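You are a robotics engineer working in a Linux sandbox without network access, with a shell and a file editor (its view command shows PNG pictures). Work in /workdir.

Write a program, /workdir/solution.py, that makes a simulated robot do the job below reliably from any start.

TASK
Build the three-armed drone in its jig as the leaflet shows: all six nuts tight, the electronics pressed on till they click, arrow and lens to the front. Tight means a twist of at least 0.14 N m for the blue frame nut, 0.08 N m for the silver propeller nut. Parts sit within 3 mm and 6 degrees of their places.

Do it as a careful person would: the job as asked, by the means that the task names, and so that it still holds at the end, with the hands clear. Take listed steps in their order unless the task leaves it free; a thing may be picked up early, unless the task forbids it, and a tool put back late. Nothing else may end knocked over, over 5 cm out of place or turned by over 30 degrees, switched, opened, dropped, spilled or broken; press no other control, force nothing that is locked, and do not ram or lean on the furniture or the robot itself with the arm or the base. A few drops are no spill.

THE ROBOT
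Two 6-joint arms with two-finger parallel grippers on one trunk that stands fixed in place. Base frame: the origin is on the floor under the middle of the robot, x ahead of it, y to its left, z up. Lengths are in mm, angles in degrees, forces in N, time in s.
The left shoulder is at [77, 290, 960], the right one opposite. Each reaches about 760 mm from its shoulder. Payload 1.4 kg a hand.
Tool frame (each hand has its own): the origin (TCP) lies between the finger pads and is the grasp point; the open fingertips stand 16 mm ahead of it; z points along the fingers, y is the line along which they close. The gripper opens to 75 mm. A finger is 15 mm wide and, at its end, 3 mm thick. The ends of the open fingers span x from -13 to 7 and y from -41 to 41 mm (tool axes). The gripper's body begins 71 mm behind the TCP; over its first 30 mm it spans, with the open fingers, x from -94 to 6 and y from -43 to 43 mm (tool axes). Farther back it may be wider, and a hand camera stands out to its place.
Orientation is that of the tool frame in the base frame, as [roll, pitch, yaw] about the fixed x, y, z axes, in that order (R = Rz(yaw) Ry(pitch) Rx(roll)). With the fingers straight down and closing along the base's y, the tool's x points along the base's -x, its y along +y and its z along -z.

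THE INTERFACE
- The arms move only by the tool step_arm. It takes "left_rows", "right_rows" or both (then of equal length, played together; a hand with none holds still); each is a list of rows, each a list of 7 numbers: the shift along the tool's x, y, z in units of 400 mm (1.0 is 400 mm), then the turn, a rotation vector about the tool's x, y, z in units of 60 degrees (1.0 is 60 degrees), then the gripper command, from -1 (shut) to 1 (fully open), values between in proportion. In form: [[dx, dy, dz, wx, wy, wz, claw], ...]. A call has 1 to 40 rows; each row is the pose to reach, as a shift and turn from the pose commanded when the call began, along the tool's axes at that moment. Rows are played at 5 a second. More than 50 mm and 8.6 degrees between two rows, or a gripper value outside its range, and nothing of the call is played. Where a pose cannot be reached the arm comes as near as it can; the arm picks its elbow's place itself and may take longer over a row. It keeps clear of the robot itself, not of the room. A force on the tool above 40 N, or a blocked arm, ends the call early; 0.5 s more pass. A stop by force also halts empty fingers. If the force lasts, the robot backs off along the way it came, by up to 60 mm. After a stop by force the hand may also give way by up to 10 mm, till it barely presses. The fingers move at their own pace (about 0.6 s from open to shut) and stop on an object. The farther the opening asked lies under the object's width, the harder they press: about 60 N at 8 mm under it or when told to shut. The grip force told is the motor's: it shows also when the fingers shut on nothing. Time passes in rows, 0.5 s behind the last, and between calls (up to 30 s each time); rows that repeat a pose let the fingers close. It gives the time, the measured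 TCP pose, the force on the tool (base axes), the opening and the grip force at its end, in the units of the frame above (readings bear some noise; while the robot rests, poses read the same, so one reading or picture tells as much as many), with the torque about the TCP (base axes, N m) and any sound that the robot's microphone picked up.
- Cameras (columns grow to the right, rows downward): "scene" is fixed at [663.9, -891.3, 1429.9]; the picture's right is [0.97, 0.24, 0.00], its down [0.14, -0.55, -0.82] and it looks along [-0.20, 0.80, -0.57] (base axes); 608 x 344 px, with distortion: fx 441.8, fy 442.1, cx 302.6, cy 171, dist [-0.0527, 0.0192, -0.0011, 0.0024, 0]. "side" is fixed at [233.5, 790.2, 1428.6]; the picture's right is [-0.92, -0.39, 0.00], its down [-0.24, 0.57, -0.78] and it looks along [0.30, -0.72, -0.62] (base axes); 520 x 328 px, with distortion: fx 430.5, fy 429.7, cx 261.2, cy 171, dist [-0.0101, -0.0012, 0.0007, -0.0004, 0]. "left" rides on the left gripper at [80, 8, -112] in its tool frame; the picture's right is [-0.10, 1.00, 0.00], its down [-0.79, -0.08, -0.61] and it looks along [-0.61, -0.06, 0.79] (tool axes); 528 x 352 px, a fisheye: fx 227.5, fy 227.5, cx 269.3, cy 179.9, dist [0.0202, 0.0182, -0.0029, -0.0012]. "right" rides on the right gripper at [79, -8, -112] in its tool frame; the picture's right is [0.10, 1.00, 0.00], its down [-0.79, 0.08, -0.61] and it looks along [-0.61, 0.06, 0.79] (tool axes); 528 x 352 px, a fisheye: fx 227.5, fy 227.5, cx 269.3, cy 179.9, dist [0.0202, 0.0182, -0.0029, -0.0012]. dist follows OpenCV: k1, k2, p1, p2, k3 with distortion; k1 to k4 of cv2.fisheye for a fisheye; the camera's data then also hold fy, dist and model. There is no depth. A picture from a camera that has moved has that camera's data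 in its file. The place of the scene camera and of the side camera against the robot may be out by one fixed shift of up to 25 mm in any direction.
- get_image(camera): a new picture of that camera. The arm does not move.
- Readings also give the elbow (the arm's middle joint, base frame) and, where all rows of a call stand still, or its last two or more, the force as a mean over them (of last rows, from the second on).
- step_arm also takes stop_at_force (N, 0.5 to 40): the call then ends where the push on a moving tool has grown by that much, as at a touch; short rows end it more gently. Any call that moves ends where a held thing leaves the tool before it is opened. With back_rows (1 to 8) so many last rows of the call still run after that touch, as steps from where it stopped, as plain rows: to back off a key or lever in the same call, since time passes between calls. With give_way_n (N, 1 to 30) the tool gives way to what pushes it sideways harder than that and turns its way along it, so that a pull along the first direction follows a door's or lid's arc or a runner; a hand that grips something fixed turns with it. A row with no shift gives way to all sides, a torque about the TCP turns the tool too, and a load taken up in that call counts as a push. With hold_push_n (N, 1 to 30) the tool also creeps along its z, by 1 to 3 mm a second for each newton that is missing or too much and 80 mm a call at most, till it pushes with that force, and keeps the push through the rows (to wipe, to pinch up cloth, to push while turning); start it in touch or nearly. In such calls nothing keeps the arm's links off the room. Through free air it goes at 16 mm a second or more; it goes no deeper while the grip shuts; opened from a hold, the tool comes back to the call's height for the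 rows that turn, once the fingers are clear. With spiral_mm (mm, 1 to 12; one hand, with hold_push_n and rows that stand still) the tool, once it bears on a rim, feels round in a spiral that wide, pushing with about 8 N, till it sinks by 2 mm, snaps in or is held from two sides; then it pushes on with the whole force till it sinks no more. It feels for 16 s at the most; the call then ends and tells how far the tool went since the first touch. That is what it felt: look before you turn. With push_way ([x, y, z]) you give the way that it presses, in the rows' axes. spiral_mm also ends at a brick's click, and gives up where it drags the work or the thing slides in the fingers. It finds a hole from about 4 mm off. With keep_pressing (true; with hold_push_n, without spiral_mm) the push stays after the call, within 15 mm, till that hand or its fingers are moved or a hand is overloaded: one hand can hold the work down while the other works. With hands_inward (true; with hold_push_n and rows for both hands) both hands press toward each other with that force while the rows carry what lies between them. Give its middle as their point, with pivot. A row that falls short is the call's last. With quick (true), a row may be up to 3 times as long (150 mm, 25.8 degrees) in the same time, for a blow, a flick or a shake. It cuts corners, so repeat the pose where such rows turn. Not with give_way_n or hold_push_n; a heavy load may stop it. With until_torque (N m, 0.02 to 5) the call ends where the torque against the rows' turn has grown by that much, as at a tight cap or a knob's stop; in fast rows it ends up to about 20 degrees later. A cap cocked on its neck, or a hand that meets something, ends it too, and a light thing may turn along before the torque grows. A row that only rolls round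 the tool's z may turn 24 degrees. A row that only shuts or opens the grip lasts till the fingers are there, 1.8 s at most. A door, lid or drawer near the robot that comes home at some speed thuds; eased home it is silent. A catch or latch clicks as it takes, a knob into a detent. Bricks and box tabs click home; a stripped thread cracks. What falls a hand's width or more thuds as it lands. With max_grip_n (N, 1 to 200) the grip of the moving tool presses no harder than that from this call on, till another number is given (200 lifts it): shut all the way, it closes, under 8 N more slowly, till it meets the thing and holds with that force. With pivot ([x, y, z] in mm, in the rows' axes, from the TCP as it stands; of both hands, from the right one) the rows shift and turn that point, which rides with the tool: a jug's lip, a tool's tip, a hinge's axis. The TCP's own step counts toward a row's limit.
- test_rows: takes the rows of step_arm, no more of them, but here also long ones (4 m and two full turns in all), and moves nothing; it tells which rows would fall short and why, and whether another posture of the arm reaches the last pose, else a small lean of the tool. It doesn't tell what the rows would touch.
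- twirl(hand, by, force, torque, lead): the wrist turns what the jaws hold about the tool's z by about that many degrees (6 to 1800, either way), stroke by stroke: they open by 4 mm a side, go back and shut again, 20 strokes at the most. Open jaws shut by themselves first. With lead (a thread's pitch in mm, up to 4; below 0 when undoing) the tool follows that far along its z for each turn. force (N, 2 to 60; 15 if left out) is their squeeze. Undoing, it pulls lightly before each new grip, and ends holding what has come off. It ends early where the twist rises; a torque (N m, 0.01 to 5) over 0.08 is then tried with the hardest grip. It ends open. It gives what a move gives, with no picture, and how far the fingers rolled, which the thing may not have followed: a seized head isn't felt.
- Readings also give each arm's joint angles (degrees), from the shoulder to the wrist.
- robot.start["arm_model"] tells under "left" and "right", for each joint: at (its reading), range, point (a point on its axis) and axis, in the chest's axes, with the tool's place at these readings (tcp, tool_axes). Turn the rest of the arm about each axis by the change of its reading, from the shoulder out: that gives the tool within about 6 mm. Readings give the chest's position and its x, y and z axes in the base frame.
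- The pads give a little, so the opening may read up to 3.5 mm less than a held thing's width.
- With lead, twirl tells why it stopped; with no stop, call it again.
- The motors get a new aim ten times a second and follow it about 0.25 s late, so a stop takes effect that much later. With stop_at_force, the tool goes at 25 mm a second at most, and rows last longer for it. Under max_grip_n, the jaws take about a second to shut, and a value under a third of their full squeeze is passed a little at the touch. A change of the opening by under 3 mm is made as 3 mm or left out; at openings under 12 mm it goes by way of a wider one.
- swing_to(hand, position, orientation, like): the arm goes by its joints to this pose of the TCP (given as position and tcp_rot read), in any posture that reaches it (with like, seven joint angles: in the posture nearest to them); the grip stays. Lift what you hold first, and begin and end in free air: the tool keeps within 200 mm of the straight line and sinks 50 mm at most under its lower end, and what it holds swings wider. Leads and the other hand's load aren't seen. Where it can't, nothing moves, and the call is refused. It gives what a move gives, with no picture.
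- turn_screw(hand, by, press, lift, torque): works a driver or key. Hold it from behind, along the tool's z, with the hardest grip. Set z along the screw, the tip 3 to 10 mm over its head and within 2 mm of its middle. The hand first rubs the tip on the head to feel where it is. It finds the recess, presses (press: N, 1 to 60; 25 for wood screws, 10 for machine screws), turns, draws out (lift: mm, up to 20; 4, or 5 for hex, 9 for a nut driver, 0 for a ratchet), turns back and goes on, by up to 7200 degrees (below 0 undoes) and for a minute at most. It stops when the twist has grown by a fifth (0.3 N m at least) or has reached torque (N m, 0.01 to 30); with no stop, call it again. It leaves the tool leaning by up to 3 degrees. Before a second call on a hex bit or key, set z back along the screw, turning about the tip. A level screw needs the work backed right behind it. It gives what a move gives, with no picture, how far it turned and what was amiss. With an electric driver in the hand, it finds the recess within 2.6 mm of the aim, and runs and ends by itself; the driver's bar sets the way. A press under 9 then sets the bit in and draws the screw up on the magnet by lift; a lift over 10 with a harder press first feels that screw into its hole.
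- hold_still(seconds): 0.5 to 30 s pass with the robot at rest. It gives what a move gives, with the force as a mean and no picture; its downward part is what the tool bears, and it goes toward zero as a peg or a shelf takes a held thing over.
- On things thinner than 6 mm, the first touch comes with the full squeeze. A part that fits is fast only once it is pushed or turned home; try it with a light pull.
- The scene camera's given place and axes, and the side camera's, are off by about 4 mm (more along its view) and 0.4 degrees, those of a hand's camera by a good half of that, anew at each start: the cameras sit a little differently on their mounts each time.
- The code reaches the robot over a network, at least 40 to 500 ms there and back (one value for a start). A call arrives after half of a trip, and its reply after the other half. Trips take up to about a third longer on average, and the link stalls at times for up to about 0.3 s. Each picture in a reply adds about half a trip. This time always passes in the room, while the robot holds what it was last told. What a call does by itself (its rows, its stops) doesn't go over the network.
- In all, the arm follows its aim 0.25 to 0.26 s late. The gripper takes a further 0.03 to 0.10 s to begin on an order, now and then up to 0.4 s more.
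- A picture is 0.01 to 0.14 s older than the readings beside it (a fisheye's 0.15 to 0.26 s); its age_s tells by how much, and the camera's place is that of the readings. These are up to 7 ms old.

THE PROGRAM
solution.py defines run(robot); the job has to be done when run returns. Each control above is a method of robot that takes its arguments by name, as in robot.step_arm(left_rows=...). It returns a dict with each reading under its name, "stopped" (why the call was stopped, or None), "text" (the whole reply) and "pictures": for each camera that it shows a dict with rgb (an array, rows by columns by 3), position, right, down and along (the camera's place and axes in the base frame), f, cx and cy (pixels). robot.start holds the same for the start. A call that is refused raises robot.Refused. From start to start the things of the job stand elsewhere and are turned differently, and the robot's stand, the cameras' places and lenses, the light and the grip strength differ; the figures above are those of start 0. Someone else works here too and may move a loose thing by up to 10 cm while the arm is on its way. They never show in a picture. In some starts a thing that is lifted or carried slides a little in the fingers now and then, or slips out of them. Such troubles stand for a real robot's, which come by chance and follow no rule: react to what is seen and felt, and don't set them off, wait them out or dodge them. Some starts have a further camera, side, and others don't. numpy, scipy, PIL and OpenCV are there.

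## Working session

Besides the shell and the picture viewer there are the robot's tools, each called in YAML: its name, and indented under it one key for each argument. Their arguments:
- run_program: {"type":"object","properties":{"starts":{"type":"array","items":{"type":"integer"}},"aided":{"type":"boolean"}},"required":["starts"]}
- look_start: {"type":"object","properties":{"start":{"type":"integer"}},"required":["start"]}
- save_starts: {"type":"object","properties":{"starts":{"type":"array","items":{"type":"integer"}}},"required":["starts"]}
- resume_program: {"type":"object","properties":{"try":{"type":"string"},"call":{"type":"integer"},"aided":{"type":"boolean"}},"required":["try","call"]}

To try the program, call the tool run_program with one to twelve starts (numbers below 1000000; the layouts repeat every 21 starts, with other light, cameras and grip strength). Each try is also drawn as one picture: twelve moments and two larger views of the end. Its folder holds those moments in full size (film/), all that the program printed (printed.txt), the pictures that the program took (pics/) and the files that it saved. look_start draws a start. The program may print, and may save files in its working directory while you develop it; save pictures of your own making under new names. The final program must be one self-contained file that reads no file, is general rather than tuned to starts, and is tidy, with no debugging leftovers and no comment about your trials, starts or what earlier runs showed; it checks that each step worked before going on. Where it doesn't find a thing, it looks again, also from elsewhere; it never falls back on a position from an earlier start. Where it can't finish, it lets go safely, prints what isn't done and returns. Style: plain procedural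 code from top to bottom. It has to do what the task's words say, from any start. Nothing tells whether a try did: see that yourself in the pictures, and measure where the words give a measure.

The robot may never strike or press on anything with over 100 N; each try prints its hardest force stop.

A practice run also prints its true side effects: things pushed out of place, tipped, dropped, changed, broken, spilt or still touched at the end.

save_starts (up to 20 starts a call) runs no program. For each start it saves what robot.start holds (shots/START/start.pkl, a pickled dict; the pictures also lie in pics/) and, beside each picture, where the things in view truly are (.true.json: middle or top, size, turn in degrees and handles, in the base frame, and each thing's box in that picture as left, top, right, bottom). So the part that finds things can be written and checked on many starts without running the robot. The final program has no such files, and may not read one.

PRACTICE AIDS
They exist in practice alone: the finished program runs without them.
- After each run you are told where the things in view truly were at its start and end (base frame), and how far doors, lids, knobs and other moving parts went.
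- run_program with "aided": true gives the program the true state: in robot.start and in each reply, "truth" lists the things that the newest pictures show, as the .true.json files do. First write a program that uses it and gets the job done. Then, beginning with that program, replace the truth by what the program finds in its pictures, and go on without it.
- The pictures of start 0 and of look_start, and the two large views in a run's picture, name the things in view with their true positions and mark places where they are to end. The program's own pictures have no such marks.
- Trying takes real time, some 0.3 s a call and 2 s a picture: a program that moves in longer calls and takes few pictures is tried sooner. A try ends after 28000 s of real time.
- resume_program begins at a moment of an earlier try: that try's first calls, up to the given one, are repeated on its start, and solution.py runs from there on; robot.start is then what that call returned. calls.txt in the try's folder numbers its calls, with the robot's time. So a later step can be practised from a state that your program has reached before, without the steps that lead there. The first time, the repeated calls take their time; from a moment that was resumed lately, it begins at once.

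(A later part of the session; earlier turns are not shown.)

```bash
cd /workdir && cat src/h_planning.py
```

```text
# ---------------------------------------------------------------- room for the hand, ways and grasps

# Where a part may be pinched: point, width, headings of the hand in the part's axes, and a handicap.
# Rough pinches let the part turn in the fingers, and serve only to bring it nearer.
ANY, SQUARE, ALONG, ACROSS, ROUGH = range(0, 360, 15), (0, 90, 180, 270), (0, 180), (90, 270), 10
PINCHES = {
    "arm": [((18, 0, 6), 14, ALONG, 0), ((42, 0, 7), 14, ALONG, 1), ((-10, 0, 6), 14, ALONG, 4), ((60, 0, 6), 14, ALONG, 3),
            ((82, 0, 19), 23.5, ANY, ROUGH)],
    "plate": [((-42, 0, 4), 60, ALONG, 0), ((-30, 0, 4), 60, ALONG, 0), ((38, 0, 3), 60, ALONG, 3), ((-70, 0, 3), 60, ALONG, 5),
              ((62, 0, 3), 60, ALONG, 5), ((38, -19, 22), 4, ANY, ROUGH)],
    "frame nut": [((0, 0, 7), 17, ANY, 0)],
    "battery": [((0, 0, 12), 28, ACROSS, 0), ((0, 0, 12), 54, ALONG, 1), ((0, 14, 12), 28, ACROSS, 3), ((0, -14, 12), 28, ACROSS, 3),
                ((0, 0, 12), 44, (60, 75, 105, 120, 240, 255, 285, 300), ROUGH), ((0, 0, 12), 60, (15, 30, 150, 165, 195, 210, 330, 345), ROUGH),
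                *[((0, y, 12), 36, [a + b for a in ACROSS for b in (-30, -15, 0, 15, 30)], ROUGH + 1) for y in (-19, 19)]],
    "controller": [((0, 0, 10), 34, SQUARE, 0), ((0, 0, 10), 46, ANY, ROUGH),
                   *[((x, y, 10), 40, (a - 15, a, a + 15), ROUGH + 1) for x, y, a in ((-10, 0, 0), (0, -10, 90), (10, 0, 180), (0, 10, 270))]],
    "camera": [((0, 0, 13), 19, ALONG, 0), ((0, 0, 13), 26, ANY, ROUGH), ((-4.5, 0, 13), 27, ANY, ROUGH + 2)],
    "receiver": [((0, 0, 10), 18, ALONG, 0), ((0, 0, 10), 14, ACROSS, 0), ((0, 0, 10), 23, ANY, ROUGH)],
    "antenna": [((0, 0, 43), 14.6, ANY, 0), ((0, 0, 24), 3.6, ANY, 2)],
    "GPS": [((0, 0, 13), 25.4, ANY, 0)],
    "propeller": [((0, 0, 5.5), 15, ALONG, 0), ((0, 0, 5.5), 38, [a + b for a in ALONG for b in (-30, -15, 15, 30, 45)], ROUGH),
                  ((0, 0, 5.5), 38, (135, 315), ROUGH + 14),
                  *[((x, 0, 4), 42 - 0.6 * abs(x), [a + b for a in ALONG], ROUGH + abs(x / 20) ** 3 + abs(b) / 2)
                    for x in (-30, 30, -37, 37, -43, 43, -47, 47) for b in (-15, 0, 15)]],
    "propeller nut": [((0, 0, 7), 16.4, ANY, 0)],
}
# Balls that hold a hand (middle in the tool's axes, radius), and five along its arm.
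BALLS = np.array([[0, 0, 0, 40], [-25, 0, -40, 55], [-44, 0, -85, 72], [-44, 0, -135, 60], [-44, 0, -175, 55], [25, 0, -120, 35],
                  [75, 0, -115, 35], *[[0, 0, 0, 55]] * 5])


def skin(form, spacing=3.0):
    """Points on the edges and the upper faces of a shape."""
    if "skin" not in form:
        count = np.ceil(np.linalg.norm(form["b"] - form["a"], axis=1) / spacing).astype(int)
        points = [np.linspace(a, b, n + 1) for a, b, n in zip(form["a"], form["b"], count)]
        low, high = form["a"].min(0), form["a"].max(0)
        floor = np.mgrid[low[0]:high[0]:spacing, low[1]:high[1]:spacing, 0:1].reshape(3, -1).T
        rays = unit(floor - 1e5 * UP)
        far = cast([(form, np.eye(4))], 1e5 * UP, rays)[0]
        points = np.concatenate(points + [1e5 * UP + rays[far < np.inf] * far[far < np.inf, None]])
        form["skin"] = points[np.unique(np.round(points / 1.5), axis=0, return_index=True)[1]]
    return form["skin"]


def obstacles(job, *left_out):
    return np.concatenate([job["clutter"]] + [carry(at, skin(form)) for form, at in bodies(job, *left_out)])


@functools.lru_cache(maxsize=None)
def hand_solids(width, opening):
    """The half of the hand at positive y, with the room that a finger sweeps between a width and an opening."""
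    a, b = width / 2, opening / 2
    waist = rect(-25, 7, a, b + 7.5)
    return [solid(waist, -11, 16, BLACK, rect(-4.5, 7, a, b + 3)), solid(rect(-78, 7, a + 2, b + 36), -71, -11, BLACK, waist),
            solid(rect(-100, -45, -1, max(50, b + 42)), -64, -46, BLACK),
            solid(rect(-108, 10, -1, max(50, b + 42)), -100, -64, BLACK), solid(rect(-140, -10, -1, 40), -250, -100, BLACK),
            solid(rect(-15, 88, -1, 18), -130, -118, BLACK),
            solid(rect(-11, 11, -1, 26), -22, 2, BLACK, at=pose([80, 0, -112], [0, -37.6, 0]))]


def hand_hull(opening):
    hull = np.concatenate([np.linspace(s["v"][a], s["v"][b], 7) for s in hand_solids(0, opening) for a, b in s["edges"][:, :2]])
    return np.r_[hull, hull * [1, -1, 1]]


def room(tools, points, width, opening):
    """For each tool pose, how far the hand stays from the points and its body from the mat, and how high its tips are."""
    solids = hand_solids(width, opening)
    corners = np.concatenate([s["v"] for s in solids])
    corners = np.r_[corners, corners * [1, -1, 1]]
    heights = tools[:, 2, :3] @ corners.T + tools[:, 2, 3:] - MAT_TOP
    out = np.minimum(heights[:, corners[:, 2] < -40].min(1) / 2 - 1, 15)
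    for k, tool in enumerate(tools):
        x, y, z = local = tool[:3, :3].T @ points.T - (tool[:3, 3] @ tool[:3, :3])[:, None]
        local[1] = np.abs(y)
        local = local[:, (z < 23) & (y < opening / 2 + 22 - 0.5 * z) & (np.abs(x) < np.minimum(30 - 1.8 * z, 155))]
        for s in solids:
            out[k] = (s["normals"] @ local - s["offsets"][:, None]).max(0).min(initial=out[k])
    return out, heights.min(1)


def pinch_at(point, yaw, pitch, depth=4):
    """The tool pose whose fingertips reach past a point by a depth."""
    return tool_at(point, yaw, pitch) @ pose([-1.2 - 3 * np.sin(np.radians(pitch)), 0, depth - 16])


def tipped_pinches(kind):
    """The pinches of the upright part that close level after it has tipped, and rough ones about its middle."""
    form, found = SHAPES[kind], []
    for point, width, yaws, handicap in PINCHES[upright(kind)]:
        lines = [(form["rest"] @ tool_at(point, yaw))[:3, 1] for yaw in yaws]
        found.append((carry(form["rest"], point), width, [round(np.degrees(np.arctan2(-x, y))) for x, y, z in lines if abs(z) < 0.12], handicap))
    for yaw in ANY:
        along, across, height = carry(pose(turn=-yaw * UP), skin(form)).T
        near = np.abs(along) < 10
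        middle = carry(pose(turn=yaw * UP), [0, (across[near].min() + across[near].max()) / 2, 0.55 * height[near].max()])
        found += [(middle, np.ptp(across[near]), [yaw], ROUGH + 1)] * bool(np.ptp(across[near]) < 45)
    return found


def grasps(kind):
    """All ways to hold a part: the tool's pose in the part's axes, the width, a merit, and a number shared by alike ones."""
    form = SHAPES[kind]
    if "grasps" not in form:
        found, groups, period = [], {}, 360 // SYMMETRY.get(kind, 1)
        for k, (point, width, yaws, handicap) in enumerate(PINCHES[kind] if kind in KIT else tipped_pinches(kind)):
            blade = (np.sign(point[0]) if kind in KIT else 1) * (upright(kind) == "propeller")
            for yaw in yaws:
                pinch = (*carry(pose(turn=-yaw * UP), point).round(1), yaw % period, handicap)
                for pitch in (*range(-50, 30, 10), *range(28, 47, 3), *range(48, 57, 2)):
                    for depth in (2.5, 4, 5.5, 7.5):
                        found.append(dict(tool=pinch_at(point, yaw, pitch, depth), width=width, rough=handicap >= ROUGH, name=(k, yaw, pitch, depth),
                                          merit=depth - 1.5 - handicap - 0.12 * abs(pitch - 5), blade=blade,
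                                          way=(pinch, pitch), group=groups.setdefault((pinch, pitch, depth), len(groups))))
        form.update(grasps=found, fits={}, **{key: np.array([g[key] for g in found]) for key in ("tool", "merit", "rough", "blade", "group")})
    return form["grasps"]


def tool_on(at, grasp):
    """The tool's pose for a grasp, or for all of a shape's. A blade is pinched with the tips on the ground, however it leans."""
    if not np.any(grasp["blade"]):
        return at @ grasp["tool"]
    return np.where(np.not_equal(grasp["blade"], 0)[..., None, None], pose([*at[:2, 3], MAT_TOP], heading(at) * UP), at) @ grasp["tool"]


def rolled_back(grasp):
    """A pinched blade stands up on edge. This turns the hand so that the propeller falls the right way up when let go."""
    return about(4 * UP, 3 * abs(grasp["blade"]) * UP, np.array([-27, -6, 0]) * grasp["blade"])


def spare_rating(spare, least):
    return np.where(spare > least, 4 * np.log(np.clip(spare, 1, 30) / 30), -np.inf)


def reach_rating(hand, tools, hover, least):
    """From 0 down, how near to the arm's limits tool poses are; -inf where they are beyond them or lie too flat."""
    usable = (np.abs(tools[..., 2, 1]) < 0.3) & (tools[..., 2, 2] < -0.5)
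    return spare_rating(usable * np.minimum(ease(hand, tools), ease(hand, raised(tools, hover))), least)


def room_rating(kind, grasp, at, points, extra):
    """From 0 down, how much room a grasp of a part at a pose has, with the fingers extra mm wider; -inf with none."""
    form, width, tool = SHAPES[kind], grasp["width"], tool_on(at, grasp)
    if grasp["group"] not in form["fits"]:
        form["fits"][grasp["group"]] = room(raised(grasp["tool"], 1000)[None], skin(form) + 1000 * UP, width + 3, width + 3)[0][0] > 0.4
    if not form["fits"][grasp["group"]]:
        return -np.inf
    free, low = room(np.array([tool, raised(tool, 12)]), points, width, min(width + extra, 75))
    if free.min() < 0.3 or low[0] < min(carry(at, form["a"])[:, 2].min() - MAT_TOP, 0) - 0.5:
        return -np.inf
    over = points[points[:, 2] > tool[2, 3]]
    free = min(*free, *room(np.array([raised(tool, height) for height in (24, 36, 48)]), over, width, min(width + extra, 75))[0] - 1.5, 6)
    return 6 * np.log((free + 0.6) / 6.6) if free >= 0.3 else -np.inf


def best_carry(hand, kind, start, goal, points, exact=True, floor=-60.0):
    """The best alike grasps to take a part at one pose and to put it at another: (rating, taking, putting) or None."""
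    every, form, best = grasps(kind), SHAPES[kind], None
    reach = [reach_rating(hand, tool_on(start, form), 0, 3), reach_rating(hand, tool_on(goal, form), 25, 8 if exact else 3)]
    hopes = np.full((3, form["group"].max() + 1), -np.inf)
    for row, values in zip(hopes, (*reach, np.where(form["rough"] & exact, -np.inf, form["merit"]))):
        np.maximum.at(row, form["group"], values)
    for group in np.argsort(-hopes.sum(0)):
        if hopes[:, group].sum() <= floor:
            break
        rating, chosen = hopes[:, group].sum(), []
        for side, (at, extra) in enumerate(((start, 12), (goal, 7))):
            top, members = (floor - rating + hopes[side, group], None), np.flatnonzero(form["group"] == group)
            for k in members[np.argsort(-reach[side][members], kind="stable")]:
                if reach[side][k] > top[0]:
                    value = reach[side][k] + room_rating(kind, every[k], at, points, extra)
                    top = (value, every[k]) if value > top[0] else top
            if top[1] is None:
                break
            rating += top[0] - hopes[side, group]
            chosen.append(top[1])
        if len(chosen) == 2:
            floor, best = rating, (rating, *chosen)
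    return best


def best_way(kind, start, goals, points, exact=True, floor=-60.0):
    """The best carry by either hand to one of some goals: (rating, taking, putting, hand, goal) or None."""
    best = None
    for hand in HANDS:
        for goal in goals:
            found = best_carry(hand, kind, start, goal, points, exact, floor)
            floor, best = (found[0], (*found, hand, goal)) if found else (floor, best)
    return best


def promise(kind, at, points, exact, stages):
    """For poses on the mat (places x headings), how well a hand could carry a part between them and a given pose."""
    every, form, best = grasps(kind), SHAPES[kind], np.full(stages.shape[:2], -np.inf)
    for hand in HANDS:
        hopes = reach_rating(hand, tool_on(at, form), 25 * exact, 8 if exact else 3) + np.where(form["rough"] & exact, -np.inf, form["merit"])
        tried = set()
        for k in np.argsort(-hopes)[:np.isfinite(hopes).sum()]:
            if len(tried) < 6 and every[k]["way"] not in tried:
                rating = hopes[k] + room_rating(kind, every[k], at, points, 7 if exact else 12)
                if rating > -np.inf:
                    tried.add(every[k]["way"])
                    best = np.maximum(best, rating + reach_rating(hand, stages @ every[k]["tool"], 0, 10))
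    turns = SYMMETRY.get(kind, 1)
    return np.tile(best.reshape(len(best), turns, -1).max(1), turns)


def goals_of(seat):
    """The poses in which a part may be brought to rest on a seat."""
    return [raised(goal_of(dict(seat, yaw=yaw)), seat["rest"]) for yaw in (range(0, 180, 15) if seat["kind"] == "propeller" else [seat["yaw"]])]


def by_then(job, seat=None):
    """The job as it will stand when a seat's turn has come, or at the end."""
    before = list(itertools.takewhile(lambda s: s is not seat, job["seats"][len(job["built"]) - 1:]))
    gone = {s["kind"] for s in before} - {seat and seat["kind"]}
    return dict(job, parts=[p for p in job["parts"] if p["state"] != "loose" or upright(p["kind"]) not in gone], clutter=np.concatenate(
        [job["clutter"]] + [carry(goal, skin(SHAPES[s["kind"]])) for s in before for goal in goals_of(s)[::2]]))


def access(job, part, *left_out):
    """How well a part can be picked up as it lies; -inf if not at all."""
    return (best_way(part["kind"], part["at"], [part["at"]], obstacles(job, part, *left_out), False) or [-np.inf])[0]


def stages_for(job, part, rest=np.eye(4)):
    """Poses of a part on the mat (places x headings), and for each 0 if it is free now and later, else -inf."""
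    body, heights = carry(rest, skin(SHAPES[part["kind"]])[::2]) * [1, 1, 0], np.maximum(height_map(job, part), height_map(by_then(job), part))
    places = carry(job["jig"], level_grid(MAT_HALF - 15)[::10, ::10].reshape(-1, 3) + [*MAT_MIDDLE, -1])
    turns = np.array([pose(turn=[0, 0, heading(job["jig"]) + yaw]) @ pose(-body.mean(0)) for yaw in range(0, 360, 15)])
    free = np.zeros((len(places), len(turns)))
    for k, turn in enumerate(turns):
        spots = places[:, None] + carry(turn, body)
        on_mat = (np.abs(carry(inverse(job["jig"]), spots)[..., :2] - MAT_MIDDLE) < MAT_HALF - 2 + 10 * (part["kind"] == "plate")).all((1, 2))
        free[:, k] = np.where(on_mat & (heights[map_cells(spots)].max(1) <= MAT_TOP), 0, -np.inf)
    return np.array([pose(place) for place in places])[:, None] @ turns @ rest, free


def best_stage(job, part, seat):
    """The carry to a free place on the mat from where a part best goes on to a seat, and the rating of going on."""
    kind, now, then = part["kind"], obstacles(job, part), obstacles(by_then(job, seat), part)
    goals, (stages, free) = goals_of(seat)[::2] * (kind in KIT), stages_for(job, part)
    places, far = stages[..., :3, 3].mean(1), np.maximum(reach_to(stages[..., 3]) - 450, 0) / 25
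    handy = -45 - np.linalg.norm(stages[..., :2, 3] - [380, 0], axis=-1) / 20
    onward = np.max([handy] + [promise(kind, goal, then, True, stages) for goal in goals], 0)
    hopes = free + promise(kind, part["at"], now, False, stages) + onward - far
    hopes -= np.linalg.norm(stages[..., :3, 3] - goal_of(seat)[:3, 3], axis=-1) / 150
    best = (-np.inf, None, None)
    for _ in range(10):
        cell = np.unravel_index(hopes.argmax(), hopes.shape)
        first = best_way(kind, part["at"], [stages[cell]], now, False) if hopes[cell] > -np.inf else None
        put = first and stages[cell] @ rolled_back(first[2]) @ first[2]["tool"]
        if first and ease(first[3], put) > 3 and room(put[None], now, first[2]["width"], first[2]["width"])[0][0] > 0.2:
            second = (best_way(kind, stages[cell], goals, then) or [handy[cell]])[0]
            worth = first[0] / 2 + second - far[cell]
            best = (worth, first, second) if worth > best[0] else best
        hopes[np.linalg.norm(places - places[cell[0]], axis=1) < 45] -= 3
    return best[1:]


def best_righting(job, part):
    """The best carry that sets a tipped part up on a roomy place near the robot, or None."""
    stages, free = stages_for(job, part, SHAPES[part["kind"]]["righted"])
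    places, points, best = stages[..., :3, 3].mean(1), obstacles(job, part), None
    hopes = np.minimum(KDTree(points[:, :2]).query(places[:, :2])[0], 70) - np.abs(reach_to(places) - 360) / 4 + free.max(1)
    for _ in range(4):
        k = hopes.argmax()
        best = best_way(part["kind"], part["at"], stages[k, free[k] == 0][::2], points, False, best[0] if best else -45) or best
        hopes[np.linalg.norm(places - places[k], axis=1) < 70] = -np.inf
    return best


def ground_under(job, place):
    return MAT_TOP if (np.abs(carry(inverse(job["jig"]), place)[:2] - MAT_MIDDLE) < MAT_HALF).all() else MAT_TOP - 2


def combings(hand, part):
    """Ways for a fingertip that turn a propeller end-on to a hand or draw another part nearer: spots, the part's pose after, a handicap.

    A propeller that is pushed clockwise, on its blade's high edge, may roll over.
    """
    middle, inward = part["at"][:3, 3], toward_shoulder(hand, part["at"])
    if part["kind"] != "propeller":
        behind = np.max((middle - carry(part["at"], skin(SHAPES[part["kind"]]))) @ inward) + 10
        return [(middle + np.arange(-behind, 40, 4)[:, None] * inward, pose(35 * inward) @ part["at"], 0)]
    skew = wrap(heading(part["at"]) - bearing(hand, middle), 180)
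    return [(np.array([middle + carry(pose(turn=angle * UP), side * far * inward) for angle in np.linspace(
        np.sign(turn) * (lead + 6) + turn, np.sign(turn) * lead, 16)]), about(middle, turn=-turn * UP) @ part["at"], far / 10 - side + 8 * (turn > 0))
        for turn in (skew, skew - 180) if 10 < abs(turn) < 140 for side in (1, -1) for far, lead in ((32, 24), (44, 14))]


def best_comb(job, part, least):
    """The hand and the tool poses that comb a part best with shut fingers, which reach farthest with the camera aside."""
    points, heights, best = obstacles(job, part), height_map(job, part), (-np.inf, None, None)
    for hand in HANDS:
        for spots, after, handicap in combings(hand, part):
            then = access(job, dict(part, at=after), part)
            if then < least:
                continue
            handicap += min(-then, 60) / 2 + 10 * (heights[map_cells(carry(after, skin(SHAPES[part["kind"]])))].max() > MAT_TOP + 1)
            for roll, pitch in itertools.product((90, -90, 70, -70), range(21, 60, 2)):
                tip = tool_at(2.5 * UP, bearing(hand, spots[0]), pitch) @ pose(turn=roll * UP) @ pose([-1, 0, -15])
                tools = np.array([pose([*spot[:2], ground_under(job, spot)]) @ tip for spot in spots])
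                rating = spare_rating(ease(hand, tools).min(), 3) - handicap - pitch / 10
                if rating > best[0] and room(tools[::3], points, 0, 0)[0].min() > 1:
                    best = (rating, hand, tools)
    return best[1:]


def height_map(job, *left_out):
    """The greatest height within about 14 mm of each place of a 4 mm grid."""
    heights, points = np.full((300, 400), MAT_TOP, np.float32), obstacles(job, *left_out)
    np.maximum.at(heights, map_cells(points), points[:, 2])
    heights, (front, sides) = cv2.dilate(heights, cv2.getStructuringElement(cv2.MORPH_ELLIPSE, (9, 9))), map_cells(BOARD * [[1, -1, 1], [1, 1, 1]])
    heights[:front[0], sides[0]:sides[1]] = BOARD[2]
    return heights


def map_cells(points):
    return tuple(np.clip((points[..., k] + shift) / 4, 0, last).astype(int) for k, shift, last in ((0, 100, 299), (1, 800, 399)))


def above(hand, at, height):
    """A pose raised, and drawn in or tilted where it would else come nearer to the arm's limits."""
    inward, across = toward_shoulder(hand, at), np.cross(UP, toward_shoulder(hand, at))
    changes = np.mgrid[0:150:2, -30:31:2].reshape(2, -1).T
    ways = np.tile(np.eye(4), (len(changes), 1, 1))
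    ways[:, :3, :3] = Rotation.from_rotvec(changes[:, 1:] * across, degrees=True).as_matrix() @ at[:3, :3]
    ways[:, :3, 3] = at[:3, 3] + height * UP + changes[:, :1] * inward
    lack = np.maximum(min(ease(hand, at), 8) - 0.1 - ease(hand, ways), 0)
    return ways[np.argmin(100 * lack + np.abs(changes) @ [1, 3])]


def route(job, hand, goal, opening=0):
    """A way up, over everything that is known, past the other arm and down to a pose: the rise and the rest, or None."""
    start, part, heights = wish(job, hand), job[hand]["held"], height_map(job)
    hull, beside = hand_hull(round(max(job[hand]["width"], opening))), true_pose(job, other(hand))[None]
    hull = np.r_[hull, carry(part["grip"], skin(SHAPES[part["kind"]])[::3])] if part else hull
    least = min(15, apart(hand, np.array([start, goal]), beside).min() - 3)
    for inward in (0, 80, 160):
        for level in np.arange(min(start[2, 3], goal[2, 3]), 1000, 10):
            ends = [above(hand, at, max(level - at[2, 3], 0)) for at in (start, goal)]
            drawn = [pose(inward * toward_shoulder(hand, at)) @ at for at in ends if inward]
            stops = [ends[0], *[at for at in drawn if ease(hand, at) > 5], ends[1]]
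            way = [at for a, b in zip(stops, stops[1:]) for at in arc(hand, a, b)]
            points = np.array([carry(at, hull) for at in [ends[0]] + way])
            if (points[..., 2] - heights[map_cells(points)]).min() > 10:
                break
        rise = line(start, ends[0], 12) + [ends[0]] if np.linalg.norm(gap(start, ends[0])[:3]) > 3 else []
        way += [ends[1]] + line(ends[1], goal, 12) if np.linalg.norm(gap(goal, ends[1])[:3]) > 3 else []
        if apart(hand, np.array(rise + way), beside).min() > least:
            return rise, way + [goal]
    return None


def arc(hand, start, goal):
    """Poses from one (left out) to another, with each joint turning evenly."""
    a, b, way = joints_for(hand, start)[0], joints_for(hand, goal)[0], gap(start, goal)
    count = int(max(np.linalg.norm(way[:3]) / 28, np.linalg.norm(way[3:]) / 6, np.abs(b - a).max() / 6)) + 2
    return [tool_for(hand, q) for q in np.linspace(a, b, count)[1:]]


def travel(job, hand, goal, opening=None):
    """Takes a hand through free air to a pose, and sets its opening on the way."""
    way = route(job, hand, goal, opening or 0)
    if way is None:
        raise Setback("the other arm is in the way")
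    move(job, hand, way[0] + ([] if opening is None else [opening]) + way[1])
    behind = np.linalg.norm(gap(job[hand]["read"], job[hand]["aim"])[:3])
    if behind > 30:
        raise Setback(f"the {hand} arm is held up")
    if behind > 9:
        say("ADRIFT", hand, gap(job[hand]["read"], job[hand]["aim"]))  #DBG
        aim_at(job, hand, job[hand]["aim"])
        say("  then", gap(job[hand]["read"], job[hand]["aim"]))  #DBG


def home_of(hand):
    side = np.sign(SHOULDER[hand][1])
    return tool_at([290, 420 * side, 960], 25 * side, 15)


def park(job, hand):
    """Takes a hand out of the way, after the other one if that bars the way."""
    if np.linalg.norm(gap(home_of(hand), wish(job, hand))[:3]) > 30:
        if route(job, hand, home_of(hand)) is None:
            travel(job, other(hand), home_of(other(hand)))
        travel(job, hand, home_of(hand))


def limb(hand, tools):
    """Middles of the balls that hold a hand and its arm, for tool poses."""
    swing, lift, elbow = np.radians(joints_for(hand, tools)[0].T[:3, :, None])
    out = np.cos(swing) * [1, 0, 0] + np.sin(swing) * [0, 1, 0]
    upper, fore = (np.sin(a) * out + np.cos(a) * UP for a in (lift, lift + elbow - np.radians(BEND)))
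    arm = [SHOULDER[hand] + 20 * out + a * UPPER * upper + b * FORE * fore for a, b in ((0.6, 0), (1, 0), (1, 0.33), (1, 0.67), (1, 1))]
    return np.concatenate([tools[:, None, :3, 3] + BALLS[:-5, :3] @ tools[:, :3, :3].swapaxes(1, 2), np.stack(arm, 1)], 1)


def apart(hand, tools, beside):
    """How far an arm stays, at each of some tool poses, from the other one at all of its poses beside."""
    far = np.linalg.norm(limb(hand, tools)[:, None, :, None] - limb(other(hand), beside)[None, :, None], axis=-1)
    return (far - BALLS[:, 3] - BALLS[:, 3:]).min((1, 2, 3))


def best_watch(job, hand, part, tool, sink):
    """The pose from which the other hand's camera best tells how far a part lies from the camera of a hand at a pose."""
    form, at, watcher = SHAPES[part["kind"]], tool @ part["grip"], other(hand)
    point, mount, fingers = at[:3, 3] + 5 * UP, job[watcher]["mount"], finger_shape(75)
    view, turns, sights = dict(job[watcher]["lens"], at=mount), [], []
    for slant, turn, pitch in itertools.product((38, 50, 62), range(-80, 81, 20), range(0, 50, 10)):
        lined, ray = tool_at([0, 0, 0], turn, pitch), tool_at([0, 0, 0], 0, slant)[:3, 2]
        rays = (ray + np.r_[0.2 * np.eye(3), -0.2 * np.eye(3)]) @ lined[:3, :3]
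        if in_picture(view, project(view, mount[:3, 3] + 100 * rays), 8).all() and (cast([(fingers, np.eye(4))], mount[:3, 3], rays)[1] < 0).all():
            turns.append(lined @ pose(-mount[:3, 3])), sights.append(ray)
    tools = np.array([pose(point, [0, 0, yaw]) @ pose(-far * ray) @ lined for far in (190, 230, 280, 340)
                      for yaw in range(0, 360, 12) for lined, ray in zip(turns, sights)])
    tools = tools[(ease(watcher, tools) > 12) & (tools[:, 2, 3] > MAT_TOP + 30)]
    beside = np.array([raised(tool, -sink), tool, above(hand, tool, 60)])
    swept = np.concatenate([carry(over @ part["grip"], skin(form)[::25]) for over in beside])
    free = np.minimum(apart(watcher, tools, beside), np.min(
        np.linalg.norm(limb(watcher, tools)[:, :3, None] - swept, axis=-1) - BALLS[:3, 3:], (1, 2)))
    tools, rated = tools[np.argsort(-free)[:np.sum(free > 24)]], []
    heights, hull, tried = height_map(job), hand_hull(75), set()
    others, ray = bodies(job, near=point), unit(point - (tool @ job[hand]["mount"])[:3, 3])
    for watch, spare in zip(tools, -np.sort(-free)):
        eye, points = tuple(carry(watch, mount[:3, 3]).round()), carry(watch, hull)
        if eye not in tried and (points[:, 2] - heights[map_cells(points)]).min() > 15:
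            tried.add(eye)
            view.update(at=watch @ mount, near=[(finger_shape(part["width"]), tool @ pose([x, 0, 2])) for x in (-2, 2)])
            edges = outline(view, form, at, others, most=120)
            points = carry(at, edges["local"])
            rates = edge_rates(view, points, edges["normal"]) @ ray * np.exp(-0.5 * (np.linalg.norm(points - point, axis=1) / 60) ** 2)
            worth = np.sum(edges["trust"] * np.tanh(np.linalg.norm(edges["step"], axis=1) / 40) * np.abs(rates) ** 1.3)
            rated.append((worth * min(1, 0.6 + spare / 120), watch))
    rated.sort(key=lambda entry: -entry[0])
    return next((watch for worth, watch in rated[:20] if route(job, watcher, watch, 75)), None)
```

```bash
cd /workdir && cat src/f_motion.py dev/xlib2.py
```

```text
# ---------------------------------------------------------------- moving and looking with a hand
# The readings differ from the true pose by six joint offsets, sag at three joints and a shift of the whole arm.
# One Kalman filter learns these for both arms, and the jig's x, y and heading, from pictures of the jig.

ERRORS = np.array([0, -0.35, 0.5, 0, 0, 0, 0.5, -0.4, 0.9, 0, 0, 1.5])
ERRORS_SPREAD = np.array([0.7, 0.5, 0.5, 2.2, 1.8, 2, 0.2, 0.2, 0.25, 15, 8, 4])
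ERRORS_DRIFT = np.array([0.04, 0.04, 0.04, 0.08, 0.08, 0.08, 0.02, 0.02, 0.02, 0.15, 0.15, 0.15])
OWN = {"left": slice(3, 15), "right": slice(15, 27)}
PLAY = np.array([0.15, 0.12, 0.15, 0.25, 0.25, 0.3])
STIFFNESS = np.array([1400, 1400, 1400, 175, 175, 175])  # N mm per degree


class Setback(Exception):
    """A step did not work; the text tells why."""


def gap(a, b):
    """Shift and turn from pose b to pose a."""
    return np.r_[a[:3, 3] - b[:3, 3], turn_of(a @ inverse(b))]


def raised(at, height):
    return pose([0, 0, height]) @ at


def take_readings(job, reply):
    heard = " ".join(line for line in reply.get("text", "").splitlines() if line.startswith("heard"))
    job["clicks"] += heard.count("snap") + heard.count("click") - heard.count("pop")
    for hand in HANDS:
        if hand + "_position" in reply:
            read = pose(reply[hand + "_position"])
            read[:3, :3] = Rotation.from_euler("xyz", reply[hand + "_tcp_rot"], degrees=True).as_matrix()
            job[hand].update(read=read, width=reply[hand + "_gripper_width"], force=np.array(reply[hand + "_ft_force"]),
                             torque=np.array(reply[hand + "_wrist_torque"]), joints=list(reply[hand + "_joint angles"]))


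def joint_errors(q, errors):
    wrist = 0.5 * np.sin(np.radians(q[1] + q[2] + q[3]))
    elbow = 0.63 * np.sin(np.radians(q[1] + q[2] - BEND)) + wrist
    return errors[:6] + np.r_[0, errors[6:9] * [0.66 * np.sin(np.radians(q[1])) + elbow, elbow, 2 * wrist], 0, 0]


def true_pose(job, hand, read=None, model=None):
    read, errors = job[hand]["read"] if read is None else read, (job["model"] if model is None else model)[OWN[hand]]
    q = joints_for(hand, read)[0]
    return pose(errors[9:]) @ tool_for(hand, q + joint_errors(q, errors)) @ inverse(tool_for(hand, q)) @ read


def wish(job, hand):
    """The true pose that the present command stands for."""
    return true_pose(job, hand, job[hand]["aim"])


def command_for(job, hand, at):
    """The command for a true pose; never quite at full stretch, where the arm strays from its readings."""
    errors = job["model"][OWN[hand]]
    at = pose(-errors[9:]) @ at
    q = read = joints_for(hand, pose(max(2.5 - joints_for(hand, at)[1], 0) * toward_shoulder(hand, at)) @ at)[0]
    for _ in range(2):
        read = q - joint_errors(read, errors)
    return tool_for(hand, read)


def line(a, b, step=40.0, turn=7.0):
    """Poses in a straight line from a (left out) to b."""
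    way = gap(b, a)
    n = int(max(np.linalg.norm(way[:3]) / step, np.linalg.norm(way[3:]) / turn)) + 1
    return [about(a[:3, 3], way[:3] * k / n, way[3:] * k / n) @ a for k in range(1, n + 1)]


def move(job, hand, way, **options):
    """Plays a way of true tool poses as rows; a number in it sets the opening. Tells whether all rows were played."""
    arm = job[hand]
    aims, longest = [(arm["aim"], arm["opening"])], 3 if options.get("quick") else 1
    for step in way:
        aim, opening = aims[-1]
        aims += [(at, opening) for at in line(aim, command_for(job, hand, step), 48 * longest, 8.3 * longest)
                 ] if np.ndim(step) else [(aim, step)]
    for first in range(1, len(aims), 40):
        steps = [(inverse(arm["aim"]) @ aim, opening) for aim, opening in aims[first:first + 40]]
        rows = [np.r_[at[:3, 3] / 400, turn_of(at) / 60, np.clip(opening / 37.5 - 1, -1, 1)].tolist() for at, opening in steps]
        reply = job["robot"].step_arm(**{hand + "_rows": rows}, **options)
        take_readings(job, reply)
        arm["aim"], arm["opening"] = aims[first + len(steps) - 1]
        short = bool(reply["stopped"]) or any("out of reach" in name for name in reply)
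        if short:
            aim_at(job, hand, arm["read"])
        if reply["stopped"] and not aim_at(job, other(hand), job[other(hand)]["aim"]):
            job[other(hand)]["aim"] = job[other(hand)]["read"]
        if arm["held"] and arm["opening"] == 0 and ("left the tool" in reply["text"] or arm["width"] < 0.5 * arm["held"]["width"] - 1):
            part, arm["held"] = arm["held"], None
            forget(job, part, true_pose(job, hand)[:3, 3])
            raise Setback(f"the {part['kind']} slipped out of the fingers")
        if short:
            return False
    return True


def aim_at(job, hand, at):
    """Sets a hand's command outright, since a stop leaves that of both hands unknown. Tells whether that was allowed."""
    job[hand]["aim"], turn = at, Rotation.from_matrix(at[:3, :3]).as_euler("xyz", degrees=True)
    try:
        take_readings(job, job["robot"].swing_to(hand=hand, position=at[:3, 3].tolist(), orientation=turn.tolist(), like=job[hand]["joints"]))
        return True
    except job["robot"].Refused:
        say("REFUSED", hand, __import__("sys").exc_info()[1])  #DBG
        return False


def forget(job, part, place):
    """Strikes a part from the list of known ones, and notes where to look for it first."""
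    job["parts"] = [p for p in job["parts"] if p is not part]
    job["lost"].append(place)


def pushed(hand, at, point, force):
    """The pose to wish for so that a hand that is stopped at a pose pushes with a force (a vector) at a point."""
    q, tip = joints_for(hand, at)[0], pose(carry(inverse(at), point))
    return tool_for(hand, q + force @ np.degrees(rates_of(lambda q: tool_for(hand, q) @ tip, q)[:3]) / STIFFNESS)


def slide_to(job, hand, at, step=40.0, rest=0, **options):
    return move(job, hand, line(wish(job, hand), at, step) + [at] * rest, **options)


def find_mount(job, hand, picture):
    """The camera's pose on its hand, corrected by where the picture shows the fingers."""
    view, fingers = balance(make_view(picture)), finger_shape(job[hand]["width"])
    view["at"] = inverse(job[hand]["read"]) @ view["at"]
    at, share = fit([view], fingers, slide(view, fingers, np.eye(4), 8), [2, 2, 3, 0.25, 0.25, 0.25], reaches=(4, 3, 2, 1.5),
                       pivot=view["at"][:3, 3], prior=np.eye(4), axes=view["at"][:3, :3])
    return inverse(at) @ view["at"] if share > 0.4 else view["at"]


def place_view(job, view, tool):
    arm = job[view["hand"]]
    view.update(tool=tool, at=tool @ arm["mount"], near=[(finger_shape(view["width"]), tool)])


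def snap(job, hand, picture=None):
    """A picture of a hand's camera, placed by the readings."""
    if picture is None:
        reply = job["robot"].get_image(camera=hand)
        take_readings(job, reply)
        picture = reply["pictures"][hand]
    view = make_view(picture)
    view.update(hand=hand, read=job[hand]["read"], width=job[hand]["width"], seen=None)
    place_view(job, view, true_pose(job, hand))
    return balance(view, job["jig"], bodies(job, near=view["tool"][:3, 3]) + carried(job, view))


def bodies(job, *left_out, near=None, radius=260):
    """Shapes and poses of the jig and of the parts that stand somewhere."""
    out = [(SHAPES[p["kind"]], p["at"]) for p in job["parts"] if p["state"] != "held"
           and not any(p is q for q in left_out) and (near is None or np.linalg.norm(p["at"][:3, 3] - near) < radius)]
    return out if job["jig"] is None else [(SHAPES["jig"], job["jig"])] + out


def carried(job, view):
    part = job[view["hand"]]["held"]
    return [(SHAPES[part["kind"]], view["tool"] @ part["grip"])] if part else []


def rates_of(function, x):
    base = function(x)
    return np.array([gap(function(x + 0.01 * d), base) / 0.01 for d in np.eye(len(x))]).T


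def learn(job, mismatch, cov):
    """Updates the model so that a pair of poses that depend on it agrees, unless they are far too far apart."""
    rates = rates_of(lambda model: mismatch(model)[0], job["model"]) - rates_of(lambda model: mismatch(model)[1], job["model"])
    error, weight = gap(*mismatch(job["model"])), np.linalg.inv(rates @ job["doubt"] @ rates.T + cov)
    if error @ weight @ error < 60:
        gain = job["doubt"] @ rates.T @ weight
        job.update(model=job["model"] - gain @ error, doubt=job["doubt"] - gain @ rates @ job["doubt"])
        LEARNT.update({hand: job["model"][OWN[hand]] for hand in HANDS})
    else: say("OUTLIER", error)  #DBG


def jig_pose(model):
    return pose([model[0], model[1], MAT_TOP + 1], [0, 0, model[2]])


def goal_of(seat):
    return seat["base"]["at"] @ pose(seat["place"], [0, 0, seat["yaw"]])


def offset(kind, at, goal):
    """Shift and turn from a part's pose to a goal; round parts and propellers may have any heading."""
    miss = gap(goal, at)
    if SYMMETRY.get(kind, 1) > 2 or kind == "propeller":
        miss[3:] = np.degrees(np.cross(at[:3, 2], goal[:3, 2]))
    return miss


def play_of(job, part):
    """The freedom of a part of the drone: its play on its seat, and not far from where it was seen last."""
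    pivot, axes = part["at"][:3, 3], job["jig"][:3, :3]
    way, stay = freedom(pivot, part["play"], axes), freedom(pivot, [0.7, 0.7, 1, 1.5, 1.5, 1], axes)
    pull = way["stiff"] @ offset(part["kind"], part["at"], goal_of(part["seat"]))
    return dict(way, stiff=way["stiff"] + stay["stiff"], usual=np.linalg.solve(way["stiff"] + stay["stiff"], pull))


def sight(job, views, wide=False):
    """Fits views and the drone's parts to the jig and to each other, and learns the arms' errors from that.

    Gives for each view the share of the jig's and the drone's edges that it shows where they should be.
    """
    drone, chains = [p for p in job["parts"] if p["state"] == "fitted"], {}
    for part in sorted(drone, key=lambda p: p["at"][2, 3]):
        chains[id(part)] = chains.get(id(part["seat"]["base"]), []) + [play_of(job, part)]
    things = [(SHAPES["jig"], job["jig"], [])] + [(SHAPES[p["kind"]], p["at"], chains[id(p)]) for p in drone]
    whole = merged([thing[:2] for thing in things])
    hidden = [(SHAPES[p["kind"]], p["at"]) for p in job["parts"] if p["state"] == "loose"] + carried(job, views[0])
    hidden, ways = hidden + views[0]["near"] * (len(views) > 1), []
    for view in views:
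        way = freedom(view["tool"][:3, 3], [12, 12, 12, 5, 5, 5] if wide else [1.5, 1.5, 1.5, 0.7, 0.7, 0.7])
        turn = inverse(slide(view, whole, np.eye(4), *((36, hidden, (-5, -2.5, 0, 2.5, 5)) if wide else (8, hidden))))
        ways.append(dict(way, x=np.r_[carry(turn, way["pivot"]) - way["pivot"], turn_of(turn)]))
    shares, counts = adjust([(view, [way]) for view, way in zip(views, ways)], things, hidden,
                            (8, 6, 4, 3, 2, 1.5) if wide else (5, 3, 2, 1.5), 0.2)
    share = np.sum(shares * counts, 1) / np.maximum(counts.sum(1), 100)
    say("    sight", share, counts.sum(1).round(), *[w["x"] for w in ways])  #DBG
    if share[0] > 0.45:
        for part in drone:
            part["at"] = motion(chains[id(part)]) @ part["at"]
        for view, way, good in zip(views, ways, share > 0.45):
            if good:
                place_view(job, view, motion([way]) @ view["tool"])
                anchor(job, view, way["cov"])
    return share


def anchor(job, view, cov):
    """Learns from the pose that a view was found to have against the jig."""
    hand, seen = view["hand"], inverse(job["jig"]) @ view["tool"]
    play = rates_of(lambda q: tool_for(hand, q), joints_for(hand, view["read"])[0]) * PLAY
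    job["doubt"][OWN[hand], OWN[hand]] += np.diag(ERRORS_DRIFT ** 2)
    learn(job, lambda model: (jig_pose(model) @ seen, true_pose(job, hand, view["read"], model)),
          cov + play @ play.T + np.diag([0.2, 0.2, 0.2, 0.02, 0.02, 0.02]))
    view["seen"] = seen


def observe(job, hand):
    view = snap(job, hand)
    sight(job, [view])
    return view

import pickle, time, json
np.set_printoptions(suppress=True,precision=2,linewidth=200)
_LOG=open('log.txt','w')
def say(*a): print(*[round(float(x),2) if isinstance(x,(float,np.floating)) else x for x in a],flush=True,file=_LOG)
NAMES={'motor arm':('arm',0,(31.65,0,22)),'orange propeller':('propeller',0,(0,0,4)),'upper frame plate':('plate',90,(-7,0,18)),'blue frame nut':('frame nut',0,(0,0,6)),'silver propeller nut':('propeller nut',0,(0,0,9.4)),'flight controller':('controller',90,(0,0,7)),'flight battery':('battery',90,(0,0,9)),'nose camera':('camera',90,(-4.7,0,10.3))}
def truth_parts(truth):
    out=[]
    for t in truth:
        if t['name'] not in NAMES: continue
        k,dy,c=NAMES[t['name']]; out.append(dict(kind=k,state='loose',at=pose(t['centre'],[0,0,t['yaw']+dy])@pose(-np.array(c))))
    return out
def dump(job,name):
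    n=job['robot'].n
    pickle.dump({k:v for k,v in job.items() if k not in('robot','views')},open('%s_%d.pkl'%(name,n),'wb')); say('DUMP',name,n,'t',job['robot'].last.get('t'))
def restore(robot,path):
    job=pickle.load(open(path,'rb')); job['robot']=robot; robot.n=int(path[:-4].split('_')[-1]); return job
def of(job,kind,state='loose'): return [p for p in job['parts'] if p['kind']==kind and p['state']==state]
def state(job,h,tag): say(tag,'lag',gap(job[h]['read'],job[h]['aim']),'F',job[h]['force'],'T',job[h]['torque'],'w',job[h]['width'])
class Timed:
    def __init__(s,r): s.r=r; s.t={}; s.start=s.last=r.start; s.Refused=r.Refused; s.t0=time.time(); s.truth=r.start.get('truth'); s.n=0; s.pics=0
    def __getattr__(s,n):
        def f(**k):
            t=time.time(); r=getattr(s.r,n)(**k); s.n+=1; e=s.t.setdefault(n,[0,0]); e[0]+=1; e[1]+=time.time()-t
            if 't' in r: s.last=r
            s.truth=r.get('truth') or s.truth
            if n=='get_image': s.pics+=1
            else:
                l=[x for x in r['text'].split('\n') if x and not x.startswith(('left_','right_','left joints allow','right joints allow','chest','t:','truth'))]
                if l: say('HEARD',s.n,r.get('t'),l)
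            return r
        return f
    def report(s): say('TIME',time.time()-s.t0,'cpu',time.process_time(),'sim',s.last.get('t'),{k:(a,round(b)) for k,(a,b) in s.t.items()})
def truth(job,near,name=''):
    T=[t for t in getattr(job['robot'],'truth',None) or [] if name in t['name']]
    if T: t=min(T,key=lambda t:np.linalg.norm(np.array(t['centre'])-near)); say('   TRUTH',t['name'],carry(inverse(job['jig']),t['centre']),t.get('size'),wrap(t.get('yaw',0)-heading(job['jig'])),{k:v for k,v in t.items() if k not in('box','name','centre','size','yaw')})
def resume(robot,path,n):
    """job from a dump, brought to the state after call n"""
    robot=Timed(robot); job=restore(robot,path); robot.n=n; take_readings(job,robot.start); return robot,job
def tr(job,near,name=''):
    job['robot'].get_image(camera='left' if near[1]>0 else 'right'); truth(job,near,name)
def go_on(job,last=19,tries=2):
    for seat in job['seats'][len(job['built'])-1:last]:
        seat['base']=job['built'][seat['on']]; dump(job,'seat%d'%(len(job['built'])-1))
        for attempt in range(tries):
            try:
                fill(job,seat); break
            except Setback as reason:
                say('SETBACK',reason,job['robot'].n); recover(job)
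        job['built'].append(seat['part'] or dict(kind='none'))
    dump(job,'end')
    for hand in HANDS: park(job,hand)
    job['robot'].report()
def take_up(robot,path,n=None):
    robot=Timed(robot); job=restore(robot,'/workdir/runs/'+path); job.setdefault('clicks',sum(bool(s['clicks'] and s['part']) for s in job['seats'])); take_readings(job,dict(robot.start,text=''))
    k=len(job['built'])-1; LEARNT.update({h:job['model'][OWN[h]] for h in HANDS})
    for old,new in zip(job['seats'][k:],leaflet(job['parts'][0])[k:]): old.update({a:b for a,b in new.items() if a not in('part','yaw') and (a!='base' or a not in old)})
    return job
def opening_moves(robot,room_first=False):
    robot=Timed(robot); job=begin(robot); find_jig(job); take_stock(job)
    job.update(built=job["parts"][:1],seats=leaflet(job["parts"][0]))
    if room_first: make_room(job)
    return job
def only(job,which,tries=3,upto=19):
    for k in range(len(job['built'])-1,upto):
        seat=job['seats'][k]
        if k in which:
            seat['base']=job['built'][seat['on']]; dump(job,'seat%d'%k)
            for attempt in range(tries):
                try:
                    if attempt: recover(job)
                    fill(job,seat); break
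                except Setback as reason: say('SETBACK',reason,job['robot'].n)
            else: recover(job)
        job['built'].append(seat['part'] or dict(kind='none',at=goal_of(seat)))
def take_up_auto(robot,run):
    import glob,os
    best=None
    for f in glob.glob('/workdir/runs/%s_start*/log.txt'%run):
        for l in open(f):
            w=l.split()
            if l.startswith('DUMP') and -0.01<robot.start['t']-float(w[4])<6:
                p=os.path.dirname(f)+'/%s_%s.pkl'%(w[1],w[2]); j=pickle.load(open(p,'rb'))
                d=sum(np.linalg.norm(j[h]['read'][:3,3]-robot.start[h+'_position']) for h in HANDS)+0.01*(robot.start['t']-float(w[4]))
                if best is None or d<best[0]: best=(d,p)
    say('TAKE UP',*best); return take_up(robot,best[1][len('/workdir/runs/'):])
```

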